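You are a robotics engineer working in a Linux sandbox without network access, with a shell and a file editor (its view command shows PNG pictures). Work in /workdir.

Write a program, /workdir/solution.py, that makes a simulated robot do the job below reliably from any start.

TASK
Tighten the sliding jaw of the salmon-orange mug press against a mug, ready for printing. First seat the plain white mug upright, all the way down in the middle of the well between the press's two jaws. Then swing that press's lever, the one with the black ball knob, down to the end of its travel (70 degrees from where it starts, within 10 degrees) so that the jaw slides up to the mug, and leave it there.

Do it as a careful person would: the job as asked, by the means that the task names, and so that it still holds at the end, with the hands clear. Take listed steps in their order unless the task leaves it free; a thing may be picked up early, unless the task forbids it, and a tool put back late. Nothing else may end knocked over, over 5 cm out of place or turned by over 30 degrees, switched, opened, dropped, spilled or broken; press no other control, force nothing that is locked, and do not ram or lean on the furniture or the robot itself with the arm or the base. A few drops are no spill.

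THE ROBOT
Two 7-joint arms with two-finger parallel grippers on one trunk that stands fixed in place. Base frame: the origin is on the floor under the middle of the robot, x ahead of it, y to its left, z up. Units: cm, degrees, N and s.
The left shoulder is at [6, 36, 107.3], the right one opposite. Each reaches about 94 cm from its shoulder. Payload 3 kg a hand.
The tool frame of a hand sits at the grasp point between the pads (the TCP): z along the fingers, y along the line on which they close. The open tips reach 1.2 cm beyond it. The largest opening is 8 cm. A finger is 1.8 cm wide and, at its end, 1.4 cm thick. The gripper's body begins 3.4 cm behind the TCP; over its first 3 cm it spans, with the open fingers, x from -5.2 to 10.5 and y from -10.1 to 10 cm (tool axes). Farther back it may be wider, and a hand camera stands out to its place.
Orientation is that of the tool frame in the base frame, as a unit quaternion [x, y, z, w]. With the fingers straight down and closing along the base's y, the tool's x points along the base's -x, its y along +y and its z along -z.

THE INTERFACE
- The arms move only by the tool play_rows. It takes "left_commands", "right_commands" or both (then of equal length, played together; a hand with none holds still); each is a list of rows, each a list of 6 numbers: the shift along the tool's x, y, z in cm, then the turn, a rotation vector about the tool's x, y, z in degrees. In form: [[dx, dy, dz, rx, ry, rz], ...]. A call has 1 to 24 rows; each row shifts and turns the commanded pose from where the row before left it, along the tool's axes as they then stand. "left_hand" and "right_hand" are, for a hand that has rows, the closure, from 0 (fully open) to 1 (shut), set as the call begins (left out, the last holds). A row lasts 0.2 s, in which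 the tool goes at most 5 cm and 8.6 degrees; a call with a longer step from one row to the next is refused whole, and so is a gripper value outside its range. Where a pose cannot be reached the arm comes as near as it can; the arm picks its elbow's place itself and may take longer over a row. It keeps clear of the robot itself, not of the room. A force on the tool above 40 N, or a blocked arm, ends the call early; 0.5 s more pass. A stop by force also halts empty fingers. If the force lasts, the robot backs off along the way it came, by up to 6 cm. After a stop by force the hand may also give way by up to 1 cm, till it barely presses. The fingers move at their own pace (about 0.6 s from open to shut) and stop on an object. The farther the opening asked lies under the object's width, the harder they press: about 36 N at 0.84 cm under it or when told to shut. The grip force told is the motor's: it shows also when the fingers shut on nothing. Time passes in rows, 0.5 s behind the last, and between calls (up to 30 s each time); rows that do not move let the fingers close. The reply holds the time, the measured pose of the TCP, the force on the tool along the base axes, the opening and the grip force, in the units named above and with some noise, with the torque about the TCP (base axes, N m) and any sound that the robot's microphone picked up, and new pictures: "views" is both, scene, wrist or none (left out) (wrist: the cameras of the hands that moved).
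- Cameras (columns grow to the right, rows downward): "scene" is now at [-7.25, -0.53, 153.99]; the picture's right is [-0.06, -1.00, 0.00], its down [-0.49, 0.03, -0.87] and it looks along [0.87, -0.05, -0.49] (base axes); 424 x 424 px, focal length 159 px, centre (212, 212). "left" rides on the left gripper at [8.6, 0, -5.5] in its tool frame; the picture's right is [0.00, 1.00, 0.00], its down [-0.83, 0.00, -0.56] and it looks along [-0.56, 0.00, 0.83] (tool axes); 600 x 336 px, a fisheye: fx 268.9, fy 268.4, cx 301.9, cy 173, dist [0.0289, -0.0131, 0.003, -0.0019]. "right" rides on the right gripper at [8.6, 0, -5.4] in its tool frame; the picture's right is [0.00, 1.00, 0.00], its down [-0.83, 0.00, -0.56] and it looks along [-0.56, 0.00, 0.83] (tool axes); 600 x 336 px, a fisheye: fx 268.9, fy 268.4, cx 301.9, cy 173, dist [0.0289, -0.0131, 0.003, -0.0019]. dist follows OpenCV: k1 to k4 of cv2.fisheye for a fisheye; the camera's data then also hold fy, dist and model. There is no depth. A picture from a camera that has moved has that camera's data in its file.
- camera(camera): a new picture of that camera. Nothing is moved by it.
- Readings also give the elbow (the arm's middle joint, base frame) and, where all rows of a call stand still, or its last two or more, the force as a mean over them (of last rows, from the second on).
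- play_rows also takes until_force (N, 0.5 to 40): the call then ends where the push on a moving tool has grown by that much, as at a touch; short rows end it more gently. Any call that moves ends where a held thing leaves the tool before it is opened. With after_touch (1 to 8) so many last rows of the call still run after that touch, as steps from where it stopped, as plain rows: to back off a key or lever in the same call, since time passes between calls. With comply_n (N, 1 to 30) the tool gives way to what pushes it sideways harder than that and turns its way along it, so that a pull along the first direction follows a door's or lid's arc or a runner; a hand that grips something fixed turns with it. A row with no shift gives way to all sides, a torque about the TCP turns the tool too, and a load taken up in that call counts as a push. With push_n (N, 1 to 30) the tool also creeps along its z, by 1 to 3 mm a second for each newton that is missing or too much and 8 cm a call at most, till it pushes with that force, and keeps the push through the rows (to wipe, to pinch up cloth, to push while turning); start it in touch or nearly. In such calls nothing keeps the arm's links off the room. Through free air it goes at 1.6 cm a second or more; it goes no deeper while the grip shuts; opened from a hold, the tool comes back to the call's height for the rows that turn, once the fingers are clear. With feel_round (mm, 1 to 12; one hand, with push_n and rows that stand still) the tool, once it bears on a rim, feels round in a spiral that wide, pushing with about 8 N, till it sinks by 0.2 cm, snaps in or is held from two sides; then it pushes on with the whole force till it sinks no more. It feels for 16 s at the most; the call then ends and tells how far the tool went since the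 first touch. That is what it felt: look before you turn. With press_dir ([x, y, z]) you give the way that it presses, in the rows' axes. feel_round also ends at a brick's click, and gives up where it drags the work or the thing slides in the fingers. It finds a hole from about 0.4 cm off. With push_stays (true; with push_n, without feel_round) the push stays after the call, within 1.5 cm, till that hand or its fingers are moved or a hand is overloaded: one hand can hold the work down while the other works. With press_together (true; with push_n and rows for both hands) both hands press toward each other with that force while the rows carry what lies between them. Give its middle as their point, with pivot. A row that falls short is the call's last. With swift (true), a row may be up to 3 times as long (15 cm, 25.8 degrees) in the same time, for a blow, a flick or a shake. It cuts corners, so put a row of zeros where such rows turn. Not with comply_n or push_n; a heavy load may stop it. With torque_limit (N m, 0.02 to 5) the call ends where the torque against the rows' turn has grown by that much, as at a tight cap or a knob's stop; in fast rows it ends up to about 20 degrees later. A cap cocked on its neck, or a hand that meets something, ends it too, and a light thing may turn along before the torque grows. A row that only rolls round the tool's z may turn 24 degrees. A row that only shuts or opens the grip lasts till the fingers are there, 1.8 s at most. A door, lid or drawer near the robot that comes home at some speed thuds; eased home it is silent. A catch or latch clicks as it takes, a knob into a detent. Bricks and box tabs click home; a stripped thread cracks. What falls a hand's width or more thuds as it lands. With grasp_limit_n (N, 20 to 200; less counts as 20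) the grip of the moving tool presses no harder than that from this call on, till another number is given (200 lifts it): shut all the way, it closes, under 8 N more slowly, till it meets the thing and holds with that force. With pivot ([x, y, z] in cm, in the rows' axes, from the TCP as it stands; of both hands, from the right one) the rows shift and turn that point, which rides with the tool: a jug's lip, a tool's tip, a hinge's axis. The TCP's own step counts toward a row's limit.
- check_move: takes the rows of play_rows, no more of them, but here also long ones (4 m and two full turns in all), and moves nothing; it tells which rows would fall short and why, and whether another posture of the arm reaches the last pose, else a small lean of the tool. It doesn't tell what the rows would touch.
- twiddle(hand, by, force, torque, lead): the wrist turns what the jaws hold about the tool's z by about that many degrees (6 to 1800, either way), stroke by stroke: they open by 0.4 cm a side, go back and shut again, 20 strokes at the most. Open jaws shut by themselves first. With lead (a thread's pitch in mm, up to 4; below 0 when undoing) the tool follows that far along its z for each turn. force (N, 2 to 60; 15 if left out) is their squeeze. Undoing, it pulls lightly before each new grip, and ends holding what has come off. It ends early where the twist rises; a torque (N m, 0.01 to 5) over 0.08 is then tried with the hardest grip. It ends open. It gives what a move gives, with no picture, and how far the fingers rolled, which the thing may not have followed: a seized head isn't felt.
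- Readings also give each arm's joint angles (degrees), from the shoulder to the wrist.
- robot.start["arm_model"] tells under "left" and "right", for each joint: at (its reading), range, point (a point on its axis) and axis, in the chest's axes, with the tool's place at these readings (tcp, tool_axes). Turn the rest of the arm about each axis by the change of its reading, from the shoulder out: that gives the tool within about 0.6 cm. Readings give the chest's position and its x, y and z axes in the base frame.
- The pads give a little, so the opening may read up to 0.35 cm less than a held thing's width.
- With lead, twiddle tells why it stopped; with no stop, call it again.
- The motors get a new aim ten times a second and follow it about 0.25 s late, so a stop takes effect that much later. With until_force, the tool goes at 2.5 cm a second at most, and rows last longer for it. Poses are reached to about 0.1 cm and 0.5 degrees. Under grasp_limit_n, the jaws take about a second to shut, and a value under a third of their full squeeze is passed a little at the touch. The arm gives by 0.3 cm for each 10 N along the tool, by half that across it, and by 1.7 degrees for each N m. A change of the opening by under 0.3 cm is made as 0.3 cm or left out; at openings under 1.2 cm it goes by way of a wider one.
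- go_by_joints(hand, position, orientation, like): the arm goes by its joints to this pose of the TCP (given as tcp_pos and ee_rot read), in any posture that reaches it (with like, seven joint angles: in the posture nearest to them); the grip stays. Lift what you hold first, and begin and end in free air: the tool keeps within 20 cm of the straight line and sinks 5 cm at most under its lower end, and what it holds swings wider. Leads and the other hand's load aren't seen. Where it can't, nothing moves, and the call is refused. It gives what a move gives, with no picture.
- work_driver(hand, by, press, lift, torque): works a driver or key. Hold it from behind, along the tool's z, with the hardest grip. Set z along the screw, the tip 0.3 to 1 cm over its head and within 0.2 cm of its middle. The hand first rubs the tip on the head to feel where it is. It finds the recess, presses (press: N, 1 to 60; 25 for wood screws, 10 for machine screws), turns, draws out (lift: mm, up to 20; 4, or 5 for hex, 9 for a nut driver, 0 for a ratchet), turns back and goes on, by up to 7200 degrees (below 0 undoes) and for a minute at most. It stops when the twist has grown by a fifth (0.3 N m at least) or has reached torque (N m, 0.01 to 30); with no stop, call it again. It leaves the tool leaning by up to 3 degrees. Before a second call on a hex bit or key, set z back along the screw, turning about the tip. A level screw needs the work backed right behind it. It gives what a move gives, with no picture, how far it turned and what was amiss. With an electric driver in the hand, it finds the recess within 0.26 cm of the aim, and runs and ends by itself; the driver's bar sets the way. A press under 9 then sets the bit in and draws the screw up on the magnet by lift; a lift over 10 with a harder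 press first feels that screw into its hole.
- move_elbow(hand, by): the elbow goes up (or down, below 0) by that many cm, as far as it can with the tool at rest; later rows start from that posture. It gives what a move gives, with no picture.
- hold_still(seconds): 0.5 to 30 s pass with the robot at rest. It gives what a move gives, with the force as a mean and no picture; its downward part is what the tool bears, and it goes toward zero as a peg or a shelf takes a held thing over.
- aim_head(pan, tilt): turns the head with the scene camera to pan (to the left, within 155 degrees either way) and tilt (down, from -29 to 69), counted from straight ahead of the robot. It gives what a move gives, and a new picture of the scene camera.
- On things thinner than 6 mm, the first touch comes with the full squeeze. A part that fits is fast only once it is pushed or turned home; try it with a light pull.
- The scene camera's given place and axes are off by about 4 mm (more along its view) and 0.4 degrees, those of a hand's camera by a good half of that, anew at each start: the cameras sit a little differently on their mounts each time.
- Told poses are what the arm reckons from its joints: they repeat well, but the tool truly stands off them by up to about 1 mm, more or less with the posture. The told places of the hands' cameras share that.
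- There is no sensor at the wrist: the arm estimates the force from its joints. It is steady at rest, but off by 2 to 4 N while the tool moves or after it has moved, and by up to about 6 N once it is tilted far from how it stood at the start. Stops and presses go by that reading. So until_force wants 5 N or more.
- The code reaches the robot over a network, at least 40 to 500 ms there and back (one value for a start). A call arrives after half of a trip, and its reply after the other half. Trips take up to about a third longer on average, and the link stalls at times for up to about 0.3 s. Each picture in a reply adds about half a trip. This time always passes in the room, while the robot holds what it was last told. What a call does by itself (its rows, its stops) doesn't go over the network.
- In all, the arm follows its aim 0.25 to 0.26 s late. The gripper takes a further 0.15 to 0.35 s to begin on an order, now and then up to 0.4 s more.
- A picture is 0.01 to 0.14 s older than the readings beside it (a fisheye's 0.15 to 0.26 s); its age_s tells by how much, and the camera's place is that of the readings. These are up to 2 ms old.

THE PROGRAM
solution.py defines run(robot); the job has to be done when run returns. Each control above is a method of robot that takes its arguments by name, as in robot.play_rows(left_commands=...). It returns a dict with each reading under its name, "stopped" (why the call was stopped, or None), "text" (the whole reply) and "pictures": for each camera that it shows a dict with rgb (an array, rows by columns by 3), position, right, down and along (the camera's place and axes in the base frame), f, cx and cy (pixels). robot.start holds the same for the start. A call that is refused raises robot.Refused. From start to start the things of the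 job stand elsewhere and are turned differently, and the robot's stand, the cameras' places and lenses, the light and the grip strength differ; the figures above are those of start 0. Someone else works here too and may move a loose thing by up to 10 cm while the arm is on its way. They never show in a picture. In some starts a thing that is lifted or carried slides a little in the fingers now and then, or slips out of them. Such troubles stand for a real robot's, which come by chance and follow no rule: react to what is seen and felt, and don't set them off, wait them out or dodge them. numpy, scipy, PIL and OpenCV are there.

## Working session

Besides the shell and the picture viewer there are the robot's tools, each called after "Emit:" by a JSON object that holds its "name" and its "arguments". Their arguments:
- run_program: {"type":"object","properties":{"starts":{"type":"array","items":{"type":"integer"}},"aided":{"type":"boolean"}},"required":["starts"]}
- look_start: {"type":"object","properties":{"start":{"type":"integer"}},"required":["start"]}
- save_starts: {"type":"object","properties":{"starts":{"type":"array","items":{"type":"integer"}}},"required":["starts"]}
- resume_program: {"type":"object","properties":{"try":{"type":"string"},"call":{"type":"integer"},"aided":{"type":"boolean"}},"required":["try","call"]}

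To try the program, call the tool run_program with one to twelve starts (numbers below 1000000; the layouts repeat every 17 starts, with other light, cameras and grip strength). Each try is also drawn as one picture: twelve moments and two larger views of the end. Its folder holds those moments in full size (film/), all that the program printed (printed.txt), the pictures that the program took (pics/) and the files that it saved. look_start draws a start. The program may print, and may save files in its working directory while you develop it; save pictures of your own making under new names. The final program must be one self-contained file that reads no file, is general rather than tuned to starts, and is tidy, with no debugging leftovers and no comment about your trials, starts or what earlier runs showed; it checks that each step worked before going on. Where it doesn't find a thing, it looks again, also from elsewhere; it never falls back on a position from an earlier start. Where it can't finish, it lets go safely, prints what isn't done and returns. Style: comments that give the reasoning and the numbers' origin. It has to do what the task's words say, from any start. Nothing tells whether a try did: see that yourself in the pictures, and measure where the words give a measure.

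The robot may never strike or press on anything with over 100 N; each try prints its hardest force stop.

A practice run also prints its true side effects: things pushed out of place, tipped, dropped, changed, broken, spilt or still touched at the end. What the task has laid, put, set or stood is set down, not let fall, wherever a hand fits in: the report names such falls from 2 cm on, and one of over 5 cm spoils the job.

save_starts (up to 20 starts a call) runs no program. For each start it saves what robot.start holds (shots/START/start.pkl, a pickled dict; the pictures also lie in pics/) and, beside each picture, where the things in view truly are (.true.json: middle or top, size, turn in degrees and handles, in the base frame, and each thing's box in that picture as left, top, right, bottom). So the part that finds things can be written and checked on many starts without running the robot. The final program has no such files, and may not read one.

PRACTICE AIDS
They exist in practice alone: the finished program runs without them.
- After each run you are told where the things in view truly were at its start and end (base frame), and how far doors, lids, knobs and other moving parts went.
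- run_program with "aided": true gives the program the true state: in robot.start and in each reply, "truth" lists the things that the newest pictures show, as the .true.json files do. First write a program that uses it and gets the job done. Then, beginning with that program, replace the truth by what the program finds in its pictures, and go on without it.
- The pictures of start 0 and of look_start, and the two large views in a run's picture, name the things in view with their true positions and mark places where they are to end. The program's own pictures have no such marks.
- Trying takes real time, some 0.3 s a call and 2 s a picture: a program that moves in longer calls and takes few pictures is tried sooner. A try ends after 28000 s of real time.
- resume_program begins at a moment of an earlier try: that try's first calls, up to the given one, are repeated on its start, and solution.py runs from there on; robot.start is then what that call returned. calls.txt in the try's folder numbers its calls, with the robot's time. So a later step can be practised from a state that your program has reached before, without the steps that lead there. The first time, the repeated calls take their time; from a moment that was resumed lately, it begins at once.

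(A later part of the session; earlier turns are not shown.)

Emit:
{"name": "run_program", "arguments": {"starts": [52,53,56,57,58,60,61,62,64]}}

```text
start 52: the program ran to its end; ended at 127 s after 54 calls; force stops 0; side effects: none; picture: runs/015_start52/film.png
truly, at the start (base frame, cm): blank mug middle [70.7, -29.4, 92.7], turned -133.0 degrees; mug press well top [68.0, -1.0, 94.0], turned -90.0 degrees; mug press clamp lever middle [68.0, -12.0, 106.2], turned to 0.0 degrees (shut 0.0, open 70.0); foil press lever middle [78.7, -47.0, 128.9], turned to -0.0 degrees (shut 0.0, open 80.0); foil press ram middle [73.0, -47.0, 102.9], slid to -0.0 (shut -0.1, open 5.1); foil press power switch middle [57.5, -41.0, 90.3], turned to -25.0 degrees (shut -25.0, open 25.0); foil press table middle [71.9, -47.0, 94.2], slid to 0.0 (shut 0.0, open 10.0); mug press power switch middle [58.0, 7.0, 90.5], turned to -25.0 degrees (shut -25.0, open 25.0); mug press jaw middle [68.0, -7.7, 98.3], slid to 0.0 (shut -0.1, open 2.3)
truly, at the end (base frame, cm): blank mug middle [69.9, -0.6, 98.8], turned 5.0 degrees; mug press well top [68.0, -1.0, 94.0], turned -90.0 degrees; mug press clamp lever middle [59.5, -12.0, 101.2], turned to 61.1 degrees (shut 0.0, open 70.0); mug press jaw middle [68.0, -5.9, 98.3], slid to 1.79 (shut -0.1, open 2.3); mug press start button middle [59.1, -10.0, 91.0], slid to -0.0 (shut 0.0, open 0.4); mug press power switch middle [58.0, 7.0, 90.5], turned to -25.0 degrees (shut -25.0, open 25.0); bandana middle [65.0, 29.0, 88.0], its own corners [[52.0, 42.0, 88.0], [52.0, 16.0, 88.0], [78.0, 16.0, 88.0], [78.0, 42.0, 88.0]], 100% lying open
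truly, parts that move: mug press clamp lever turns from 0 (shut) to 70 (open) degrees: 0 at the start, 0 to 61.5 on the way, 61.1 at the end; foil press lever turns from 0 (shut) to 80 (open) degrees: -0 at the start, -0 to -0 on the way, -0 at the end; foil press ram slides from -1 (shut) to 51 (open) mm: -0 at the start, -0 to -0 on the way, -0 at the end; foil press power switch turns from -25 (shut) to 25 (open) degrees: -25 at the start, -25 to -25 on the way, -25 at the end; foil press table slides from 0 (shut) to 100 (open) mm: 0 at the start, 0 to 0 on the way, 0 at the end; mug press power switch turns from -25 (shut) to 25 (open) degrees: -25 at the start, -25 to -25 on the way, -25 at the end; mug press jaw slides from -1 (shut) to 23 (open) mm: 0 at the start, 0 to 18 on the way, 17.9 at the end; mug press start button slides from 0 (shut) to 4 (open) mm: -0 at the start, -0 to -0 on the way, -0 at the end
  press [67.92 -0.87] -90.2 cam [-0.08  0.01 -0.09] right
  4 search_mug c0.68 27.23 4.26 h-44
  6 held_mug c0.68 s0.11 w0.6 gap0.41
  7 held_mug c0.65 s-0.11 w-0.4 gap0.41
  8 seated_mug c0.22 [ 0.55 -0.08 93.93] h96
  9 lever c0.52 59.9
  10 seated_mug c0.30 [-0.13  0.11 94.05] h94
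Done: the mug is seated and clamped, the lever down by 60 degrees.

start 53: the program ran to its end; ended at 115 s after 54 calls; force stops 0; side effects: none; picture: runs/015_start53/film.png
truly, at the start (base frame, cm): blank mug middle [27.0, -72.0, 92.7], turned 159.0 degrees; mug press well top [50.9, -52.3, 94.0], turned -135.0 degrees; mug press clamp lever middle [43.1, -60.1, 106.2], turned to 0.0 degrees (shut 0.0, open 70.0); mug press jaw middle [46.2, -57.1, 98.3], slid to 0.0 (shut -0.1, open 2.3); mug press start button middle [38.2, -52.4, 91.0], slid to -0.0 (shut 0.0, open 0.4)
truly, at the end (base frame, cm): blank mug middle [52.3, -53.6, 98.8], turned -48.0 degrees; mug press well top [50.9, -52.3, 94.0], turned -135.0 degrees; mug press clamp lever middle [37.2, -54.1, 101.2], turned to 61.1 degrees (shut 0.0, open 70.0); mug press jaw middle [47.5, -55.8, 98.3], slid to 1.79 (shut -0.1, open 2.3); mug press start button middle [38.2, -52.4, 91.0], slid to -0.0 (shut 0.0, open 0.4); mug press power switch middle [49.5, -39.6, 90.5], turned to -25.0 degrees (shut -25.0, open 25.0); bandana middle [70.0, -29.0, 88.0], its own corners [[70.0, -10.6, 88.0], [51.6, -29.0, 88.0], [70.0, -47.4, 88.0], [88.4, -29.0, 88.0]], 100% lying open
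truly, parts that move: mug press clamp lever turns from 0 (shut) to 70 (open) degrees: 0 at the start, 0 to 61.4 on the way, 61.1 at the end; mug press jaw slides from -1 (shut) to 23 (open) mm: 0 at the start, 0 to 18 on the way, 17.9 at the end; mug press start button slides from 0 (shut) to 4 (open) mm: -0 at the start, -0 to -0 on the way, -0 at the end; mug press power switch turns from -25 (shut) to 25 (open) degrees: -25 at the start, -25 to -25 on the way, -25 at the end; foil press lever turns from 0 (shut) to 80 (open) degrees: -0 at the start, -0 to -0 on the way, -0 at the end; foil press ram slides from -1 (shut) to 51 (open) mm: -0 at the start, -0 to -0 on the way, -0 at the end; foil press power switch turns from -25 (shut) to 25 (open) degrees: -25 at the start, -25 to -25 on the way, -25 at the end; foil press table slides from 0 (shut) to 100 (open) mm: 0 at the start, 0 to 0 on the way, 0 at the end
  press [ 50.82 -52.28] -134.9 cam [-0.53  0.25 -0.11] right
  4 search_mug c0.63 30.16 -1.29 h-66
  6 held_mug c0.61 s0.05 w0.1 gap0.43
  7 held_mug c0.61 s-0.19 w-1.2 gap0.43
  8 seated_mug c0.22 [ 0.47 -0.06 93.82] h90
  9 lever c0.59 60.9
  10 seated_mug c0.30 [-0.14  0.16 93.93] h86
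Done: the mug is seated and clamped, the lever down by 61 degrees.

start 56: the program ran to its end; ended at 139 s after 69 calls; force stops 0; side effects: none; picture: runs/015_start56/film.png
truly, at the start (base frame, cm): blank mug middle [37.9, -73.7, 92.7], turned 16.0 degrees; mug press well top [58.0, -52.3, 94.0], turned -135.0 degrees; mug press clamp lever middle [50.2, -60.1, 106.2], turned to 0.0 degrees (shut 0.0, open 70.0); mug press jaw middle [53.3, -57.1, 98.3], slid to 0.0 (shut -0.1, open 2.3); mug press start button middle [45.3, -52.4, 91.0], slid to -0.0 (shut 0.0, open 0.4); mug press power switch middle [56.5, -39.6, 90.5], turned to -25.0 degrees (shut -25.0, open 25.0)
truly, at the end (base frame, cm): blank mug middle [59.3, -53.6, 98.8], turned -51.0 degrees; mug press well top [58.0, -52.3, 94.0], turned -135.0 degrees; mug press clamp lever middle [44.2, -54.1, 101.1], turned to 61.3 degrees (shut 0.0, open 70.0); mug press jaw middle [54.5, -55.8, 98.3], slid to 1.8 (shut -0.1, open 2.3); mug press start button middle [45.3, -52.4, 91.0], slid to -0.0 (shut 0.0, open 0.4); mug press power switch middle [56.5, -39.6, 90.5], turned to -25.0 degrees (shut -25.0, open 25.0); bandana middle [77.1, -29.0, 88.0], its own corners [[77.1, -10.6, 88.0], [58.7, -29.0, 88.0], [77.1, -47.4, 88.0], [95.5, -29.0, 88.0]], 100% lying open
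truly, parts that move: mug press clamp lever turns from 0 (shut) to 70 (open) degrees: 0 at the start, 0 to 61.6 on the way, 61.3 at the end; mug press jaw slides from -1 (shut) to 23 (open) mm: 0 at the start, 0 to 18 on the way, 18 at the end; mug press start button slides from 0 (shut) to 4 (open) mm: -0 at the start, -0 to -0 on the way, -0 at the end; mug press power switch turns from -25 (shut) to 25 (open) degrees: -25 at the start, -25 to -25 on the way, -25 at the end; foil press lever turns from 0 (shut) to 80 (open) degrees: -0 at the start, -0 to -0 on the way, -0 at the end; foil press ram slides from -1 (shut) to 51 (open) mm: -0 at the start, -0 to -0 on the way, -0 at the end; foil press power switch turns from -25 (shut) to 25 (open) degrees: -25 at the start, -25 to -25 on the way, -25 at the end; foil press table slides from 0 (shut) to 100 (open) mm: 0 at the start, 0 to 0 on the way, 0 at the end
  press [ 58.11 -52.23] -135.3 cam [-0.2  -0.1   0.04] right
  4 search_mug c0.66 31.07 0.17 h151
  6 held_mug c0.54 s0.51 w-0.9 gap0.42
  7 search_mug c0.74 25.06 -10.02 h155
  9 held_mug c0.65 s-0.08 w-0.5 gap0.59
  10 held_mug c0.62 s-0.19 w-1.2 gap0.59
  11 seated_mug c0.21 [ 0.17 -0.01 93.78] h86
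  12 lever c0.52 60.8
  13 seated_mug c0.29 [-0.11  0.11 93.9 ] h83
Done: the mug is seated and clamped, the lever down by 61 degrees.

start 57: the program ran to its end; ended at 153 s after 72 calls; force stops 0; side effects: none; picture: runs/015_start57/film.png
truly, at the start (base frame, cm): blank mug middle [61.9, -30.1, 92.7], turned -125.0 degrees; mug press well top [68.0, -1.0, 94.0], turned -90.0 degrees; mug press clamp lever middle [68.0, -12.0, 106.2], turned to 0.0 degrees (shut 0.0, open 70.0); foil press lever middle [78.7, -47.0, 128.9], turned to -0.0 degrees (shut 0.0, open 80.0); foil press ram middle [73.0, -47.0, 102.9], slid to -0.0 (shut -0.1, open 5.1); foil press table middle [71.9, -47.0, 94.2], slid to 0.0 (shut 0.0, open 10.0); foil press power switch middle [57.5, -41.0, 90.3], turned to -25.0 degrees (shut -25.0, open 25.0); paint bottle middle [99.1, -32.0, 150.0], turned -67.0 degrees; mug press jaw middle [68.0, -7.7, 98.3], slid to 0.0 (shut -0.1, open 2.3); paint bottle middle [99.2, -26.5, 150.0], turned -93.0 degrees; mug press power switch middle [58.0, 7.0, 90.5], turned to -25.0 degrees (shut -25.0, open 25.0); paint bottle middle [99.2, -20.4, 150.0], turned -77.0 degrees
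truly, at the end (base frame, cm): blank mug middle [69.9, -0.9, 98.7], turned -3.0 degrees; mug press well top [68.0, -1.0, 94.0], turned -90.0 degrees; mug press clamp lever middle [59.6, -12.0, 101.2], turned to 61.1 degrees (shut 0.0, open 70.0); mug press jaw middle [68.0, -5.9, 98.3], slid to 1.79 (shut -0.1, open 2.3); mug press start button middle [59.1, -10.0, 91.0], slid to -0.0 (shut 0.0, open 0.4); mug press power switch middle [58.0, 7.0, 90.5], turned to -25.0 degrees (shut -25.0, open 25.0); bandana middle [65.0, 29.0, 88.0], its own corners [[52.0, 42.0, 88.0], [52.0, 16.0, 88.0], [78.0, 16.0, 88.0], [78.0, 42.0, 88.0]], 100% lying open
truly, parts that move: mug press clamp lever turns from 0 (shut) to 70 (open) degrees: 0 at the start, 0 to 61.4 on the way, 61.1 at the end; foil press lever turns from 0 (shut) to 80 (open) degrees: -0 at the start, -0 to -0 on the way, -0 at the end; foil press ram slides from -1 (shut) to 51 (open) mm: -0 at the start, -0 to -0 on the way, -0 at the end; foil press table slides from 0 (shut) to 100 (open) mm: 0 at the start, 0 to 0 on the way, 0 at the end; foil press power switch turns from -25 (shut) to 25 (open) degrees: -25 at the start, -25 to -25 on the way, -25 at the end; mug press jaw slides from -1 (shut) to 23 (open) mm: 0 at the start, 0 to 18 on the way, 17.9 at the end; mug press power switch turns from -25 (shut) to 25 (open) degrees: -25 at the start, -25 to -25 on the way, -25 at the end; mug press start button slides from 0 (shut) to 4 (open) mm: -0 at the start, -0 to -0 on the way, -0 at the end
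  press [68.17 -0.91] -90.5 cam [ 0.01  0.01 -0.17] right
  4 search_mug c0.67 27.73 -4.76 h-35
  6 held_mug c0.54 s-0.02 w-0.1 gap0.48
  7 search_mug c0.69 25.04 -9.67 h-29
  9 held_mug c0.63 s-0.04 w0.2 gap0.57
  10 held_mug c0.60 s-0.26 w-0.9 gap0.57
  11 seated_mug c0.22 [ 0.23  0.12 93.9 ] h88
  12 lever c0.48 60.1
  13 seated_mug c0.30 [-0.08  0.08 94.  ] h87
Done: the mug is seated and clamped, the lever down by 60 degrees.

start 58: the program ran to its end; ended at 109 s after 52 calls; force stops 0; side effects: none; picture: runs/015_start58/film.png
truly, at the start (base frame, cm): blank mug middle [31.8, -68.1, 92.7], turned -56.0 degrees; mug press well top [47.4, -55.9, 94.0], turned -135.0 degrees; mug press clamp lever middle [39.6, -63.6, 106.2], turned to 0.0 degrees (shut 0.0, open 70.0); mug press jaw middle [42.6, -60.6, 98.3], slid to 0.0 (shut -0.1, open 2.3); mug press start button middle [34.7, -55.9, 91.0], slid to -0.0 (shut 0.0, open 0.4); mug press power switch middle [45.9, -43.1, 90.5], turned to -25.0 degrees (shut -25.0, open 25.0)
truly, at the end (base frame, cm): blank mug middle [48.6, -57.2, 98.8], turned -53.0 degrees; mug press well top [47.4, -55.9, 94.0], turned -135.0 degrees; mug press clamp lever middle [33.6, -57.6, 101.1], turned to 61.5 degrees (shut 0.0, open 70.0); mug press jaw middle [43.9, -59.3, 98.3], slid to 1.8 (shut -0.1, open 2.3); mug press start button middle [34.7, -55.9, 91.0], slid to -0.0 (shut 0.0, open 0.4); mug press power switch middle [45.9, -43.1, 90.5], turned to -25.0 degrees (shut -25.0, open 25.0); bandana middle [66.5, -32.5, 88.0], its own corners [[66.5, -14.2, 88.0], [48.1, -32.5, 88.0], [66.5, -50.9, 88.0], [84.8, -32.5, 88.0]], 100% lying open
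truly, parts that move: mug press clamp lever turns from 0 (shut) to 70 (open) degrees: 0 at the start, 0 to 61.9 on the way, 61.5 at the end; mug press jaw slides from -1 (shut) to 23 (open) mm: 0 at the start, 0 to 18.1 on the way, 18 at the end; mug press start button slides from 0 (shut) to 4 (open) mm: -0 at the start, -0 to -0 on the way, -0 at the end; mug press power switch turns from -25 (shut) to 25 (open) degrees: -25 at the start, -25 to -25 on the way, -25 at the end; foil press ram slides from -1 (shut) to 51 (open) mm: -0 at the start, -0 to -0 on the way, -0 at the end; foil press power switch turns from -25 (shut) to 25 (open) degrees: -25 at the start, -25 to -25 on the way, -25 at the end; foil press table slides from 0 (shut) to 100 (open) mm: 0 at the start, 0 to 0 on the way, 0 at the end; foil press lever turns from 0 (shut) to 80 (open) degrees: -0 at the start, -0 to -0 on the way, -0 at the end
  press [ 47.33 -55.76] -135.3 cam [-0.17 -0.03  0.13] right
  4 search_mug c0.59 19.38 -3.99 h79
  6 held_mug c0.59 s-0.01 w0.1 gap0.52
  7 held_mug c0.61 s-0.28 w-1.1 gap0.52
  8 seated_mug c0.21 [ 0.36 -0.12 93.89] h85
  9 lever c0.54 60.6
  10 seated_mug c0.31 [-0.14  0.11 94.01] h81
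Done: the mug is seated and clamped, the lever down by 61 degrees.

start 60: the program ran to its end; ended at 138 s after 69 calls; force stops 0; side effects: none; picture: runs/015_start60/film.png
truly, at the start (base frame, cm): blank mug middle [42.0, -66.1, 92.7], turned -30.0 degrees; mug press well top [58.0, -52.3, 94.0], turned -135.0 degrees; mug press clamp lever middle [50.2, -60.1, 106.2], turned to 0.0 degrees (shut 0.0, open 70.0); mug press jaw middle [53.3, -57.1, 98.3], slid to 0.0 (shut -0.1, open 2.3); mug press start button middle [45.3, -52.4, 91.0], slid to -0.0 (shut 0.0, open 0.4); mug press power switch middle [56.5, -39.6, 90.5], turned to -25.0 degrees (shut -25.0, open 25.0)
truly, at the end (base frame, cm): blank mug middle [59.5, -53.4, 98.7], turned -41.0 degrees; mug press well top [58.0, -52.3, 94.0], turned -135.0 degrees; mug press clamp lever middle [44.2, -54.1, 101.2], turned to 61.1 degrees (shut 0.0, open 70.0); mug press jaw middle [54.5, -55.8, 98.3], slid to 1.79 (shut -0.1, open 2.3); mug press start button middle [45.3, -52.4, 91.0], slid to -0.0 (shut 0.0, open 0.4); mug press power switch middle [56.5, -39.6, 90.5], turned to -25.0 degrees (shut -25.0, open 25.0); bandana middle [77.1, -29.0, 88.0], its own corners [[77.1, -10.6, 88.0], [58.7, -29.0, 88.0], [77.1, -47.4, 88.0], [95.5, -29.0, 88.0]], 100% lying open
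truly, parts that move: mug press clamp lever turns from 0 (shut) to 70 (open) degrees: 0 at the start, 0 to 61.5 on the way, 61.1 at the end; mug press jaw slides from -1 (shut) to 23 (open) mm: 0 at the start, 0 to 18 on the way, 17.9 at the end; mug press start button slides from 0 (shut) to 4 (open) mm: -0 at the start, -0 to -0 on the way, -0 at the end; mug press power switch turns from -25 (shut) to 25 (open) degrees: -25 at the start, -25 to -25 on the way, -25 at the end; foil press lever turns from 0 (shut) to 80 (open) degrees: -0 at the start, -0 to -0 on the way, -0 at the end; foil press ram slides from -1 (shut) to 51 (open) mm: -0 at the start, -0 to -0 on the way, -0 at the end; foil press power switch turns from -25 (shut) to 25 (open) degrees: -25 at the start, -25 to -25 on the way, -25 at the end; foil press table slides from 0 (shut) to 100 (open) mm: 0 at the start, 0 to 0 on the way, 0 at the end
  press [ 58.19 -52.3 ] -134.9 cam [-0.22  0.03 -0.38] right
  4 search_mug c0.66 21.63 -3.33 h104
  6 held_mug c0.65 s1.20 w5.0 gap0.53
  7 search_mug c0.71 24.52 -10.22 h91
  9 held_mug c0.63 s-0.03 w0.2 gap0.56
  10 held_mug c0.62 s0.95 w2.4 gap0.47
  11 seated_mug c0.22 [ 0.38  0.19 93.92] h93
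  12 lever c0.53 60.5
  13 seated_mug c0.30 [-0.08  0.06 94.02] h93
Done: the mug is seated and clamped, the lever down by 61 degrees.

start 61: the program ran to its end; ended at 132 s after 54 calls; force stops 0; side effects: none; picture: runs/015_start61/film.png
truly, at the start (base frame, cm): blank mug middle [67.2, 35.4, 92.7], turned 88.0 degrees; mug press well top [52.3, 50.9, 94.0], turned -45.0 degrees; mug press clamp lever middle [60.1, 43.1, 106.2], turned to 0.0 degrees (shut 0.0, open 70.0); mug press jaw middle [57.1, 46.2, 98.3], slid to 0.0 (shut -0.1, open 2.3); paint bottle middle [79.7, 66.8, 150.0], turned -51.0 degrees; paint bottle middle [64.3, 83.2, 150.0], turned -48.0 degrees
truly, at the end (base frame, cm): blank mug middle [51.0, 49.6, 98.8], turned -131.0 degrees; mug press well top [52.3, 50.9, 94.0], turned -45.0 degrees; mug press clamp lever middle [54.1, 37.2, 101.2], turned to 61.1 degrees (shut 0.0, open 70.0); mug press jaw middle [55.8, 47.5, 98.3], slid to 1.79 (shut -0.1, open 2.3); mug press start button middle [52.4, 38.2, 91.0], slid to -0.0 (shut 0.0, open 0.4); mug press power switch middle [39.6, 49.5, 90.5], turned to -25.0 degrees (shut -25.0, open 25.0); bandana middle [29.0, 70.0, 88.0], its own corners [[10.6, 70.0, 88.0], [29.0, 51.6, 88.0], [47.4, 70.0, 88.0], [29.0, 88.4, 88.0]], 100% lying open
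truly, parts that move: mug press clamp lever turns from 0 (shut) to 70 (open) degrees: 0 at the start, 0 to 61.4 on the way, 61.1 at the end; mug press jaw slides from -1 (shut) to 23 (open) mm: 0 at the start, 0 to 18 on the way, 17.9 at the end; mug press start button slides from 0 (shut) to 4 (open) mm: -0 at the start, -0 to -0 on the way, -0 at the end; mug press power switch turns from -25 (shut) to 25 (open) degrees: -25 at the start, -25 to -25 on the way, -25 at the end; foil press lever turns from 0 (shut) to 80 (open) degrees: -0 at the start, -0 to -0 on the way, -0 at the end; foil press ram slides from -1 (shut) to 51 (open) mm: -0 at the start, -0 to -0 on the way, -0 at the end; foil press power switch turns from -25 (shut) to 25 (open) degrees: -25 at the start, -25 to -25 on the way, -25 at the end; foil press table slides from 0 (shut) to 100 (open) mm: 0 at the start, 0 to 0 on the way, 0 at the end
  press [52.25 51.07] -45.0 cam [-0.27  0.24  0.17] left
  4 search_mug c0.69 22.77 -1.75 h133
  6 held_mug c0.52 s-0.01 w0.0 gap0.54
  7 held_mug c0.61 s-0.04 w-0.1 gap0.54
  8 seated_mug c0.24 [ 0.29  0.33 93.99] h-89
  9 lever c0.61 60.8
  10 seated_mug c0.32 [-0.16  0.1  93.97] h-85
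Done: the mug is seated and clamped, the lever down by 61 degrees.

start 62: the program ran to its end; ended at 109 s after 52 calls; force stops 0; side effects: none; picture: runs/015_start62/film.png
truly, at the start (base frame, cm): blank mug middle [69.0, 31.5, 92.7], turned 39.0 degrees; mug press well top [55.9, 47.4, 94.0], turned -45.0 degrees; mug press clamp lever middle [63.6, 39.6, 106.2], turned to 0.0 degrees (shut 0.0, open 70.0); mug press power switch middle [43.1, 45.9, 90.5], turned to -25.0 degrees (shut -25.0, open 25.0); mug press jaw middle [60.6, 42.7, 98.3], slid to 0.0 (shut -0.1, open 2.3)
truly, at the end (base frame, cm): blank mug middle [57.1, 48.8, 98.8], turned 42.0 degrees; mug press well top [55.9, 47.4, 94.0], turned -45.0 degrees; mug press clamp lever middle [57.7, 33.6, 101.2], turned to 61.1 degrees (shut 0.0, open 70.0); mug press jaw middle [59.3, 43.9, 98.3], slid to 1.79 (shut -0.1, open 2.3); mug press start button middle [55.9, 34.7, 91.0], slid to -0.0 (shut 0.0, open 0.4); mug press power switch middle [43.1, 45.9, 90.5], turned to -25.0 degrees (shut -25.0, open 25.0); bandana middle [32.5, 66.5, 88.0], its own corners [[14.1, 66.5, 88.0], [32.5, 48.1, 88.0], [50.9, 66.5, 88.0], [32.5, 84.9, 88.0]], 100% lying open
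truly, parts that move: mug press clamp lever turns from 0 (shut) to 70 (open) degrees: 0 at the start, 0 to 61.3 on the way, 61.1 at the end; mug press power switch turns from -25 (shut) to 25 (open) degrees: -25 at the start, -25 to -25 on the way, -25 at the end; mug press jaw slides from -1 (shut) to 23 (open) mm: 0 at the start, 0 to 18 on the way, 17.9 at the end; mug press start button slides from 0 (shut) to 4 (open) mm: -0 at the start, -0 to -0 on the way, -0 at the end; foil press lever turns from 0 (shut) to 80 (open) degrees: -0 at the start, -0 to -0 on the way, -0 at the end; foil press ram slides from -1 (shut) to 51 (open) mm: -0 at the start, -0 to -0 on the way, -0 at the end; foil press power switch turns from -25 (shut) to 25 (open) degrees: -25 at the start, -25 to -25 on the way, -25 at the end; foil press table slides from 0 (shut) to 100 (open) mm: 0 at the start, 0 to 0 on the way, 0 at the end
  press [55.71 47.44] -45.0 cam [-0.34 -0.07  0.1 ] left
  4 search_mug c0.66 20.36 -3.78 h84
  6 held_mug c0.57 s-0.05 w-0.7 gap0.54
  7 held_mug c0.59 s-0.24 w-1.6 gap0.54
  8 seated_mug c0.21 [ 0.28 -0.05 93.91] h89
  9 lever c0.57 60.9
  10 seated_mug c0.29 [-0.11  0.04 94.01] h87
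Done: the mug is seated and clamped, the lever down by 61 degrees.

start 64: the program ran to its end; ended at 157 s after 77 calls; force stops 0; side effects: none; picture: runs/015_start64/film.png
truly, at the start (base frame, cm): blank mug middle [18.8, 69.1, 92.7], turned -78.0 degrees; mug press clamp lever middle [12.0, 73.0, 106.2], turned to 0.0 degrees (shut 0.0, open 70.0); foil press lever middle [47.0, 83.7, 128.9], turned to -0.0 degrees (shut 0.0, open 80.0); foil press ram middle [47.0, 78.0, 102.9], slid to -0.0 (shut -0.1, open 5.1); foil press power switch middle [41.0, 62.5, 90.3], turned to -25.0 degrees (shut -25.0, open 25.0); foil press table middle [47.0, 76.8, 94.2], slid to 0.0 (shut 0.0, open 10.0)
truly, at the end (base frame, cm): blank mug middle [1.0, 71.1, 98.8], turned -83.0 degrees; mug press well top [1.0, 73.0, 94.0], turned 0.0 degrees; mug press clamp lever middle [12.0, 64.5, 101.1], turned to 61.4 degrees (shut 0.0, open 70.0); mug press jaw middle [5.9, 73.0, 98.3], slid to 1.8 (shut -0.1, open 2.3); mug press start button middle [10.0, 64.1, 91.0], slid to -0.0 (shut 0.0, open 0.4); mug press power switch middle [-7.0, 63.0, 90.5], turned to -25.0 degrees (shut -25.0, open 25.0); bandana middle [-29.0, 70.0, 88.0], its own corners [[-42.0, 57.0, 88.0], [-16.0, 57.0, 88.0], [-16.0, 83.0, 88.0], [-42.0, 83.0, 88.0]], 100% lying open
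truly, parts that move: mug press clamp lever turns from 0 (shut) to 70 (open) degrees: 0 at the start, 0 to 61.6 on the way, 61.4 at the end; foil press lever turns from 0 (shut) to 80 (open) degrees: -0 at the start, -0 to -0 on the way, -0 at the end; foil press ram slides from -1 (shut) to 51 (open) mm: -0 at the start, -0 to -0 on the way, -0 at the end; foil press power switch turns from -25 (shut) to 25 (open) degrees: -25 at the start, -25 to -25 on the way, -25 at the end; foil press table slides from 0 (shut) to 100 (open) mm: 0 at the start, 0 to 0 on the way, 0 at the end; mug press jaw slides from -1 (shut) to 23 (open) mm: 0 at the start, 0 to 18.1 on the way, 18 at the end; mug press start button slides from 0 (shut) to 4 (open) mm: -0 at the start, -0 to -0 on the way, -0 at the end; mug press power switch turns from -25 (shut) to 25 (open) degrees: -25 at the start, -25 to -25 on the way, -25 at the end
  press [ 1.07 72.92] -0.3 cam [ 0.13 -0.12  0.21] left
  6 search_mug c0.68 17.44 -1.88 h-77
  8 held_mug c0.59 s-0.06 w0.0 gap0.56
  9 search_mug c0.72 25.09 -9.97 h-79
  11 held_mug c0.51 s0.02 w0.1 gap0.48
  12 held_mug c0.66 s0.00 w-0.0 gap0.48
  13 seated_mug c0.23 [ 0.5   0.25 93.88] h-85
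  14 lever c0.54 60.6
  15 seated_mug c0.31 [-0.13  0.13 93.93] h-83
Done: the mug is seated and clamped, the lever down by 61 degrees.
```

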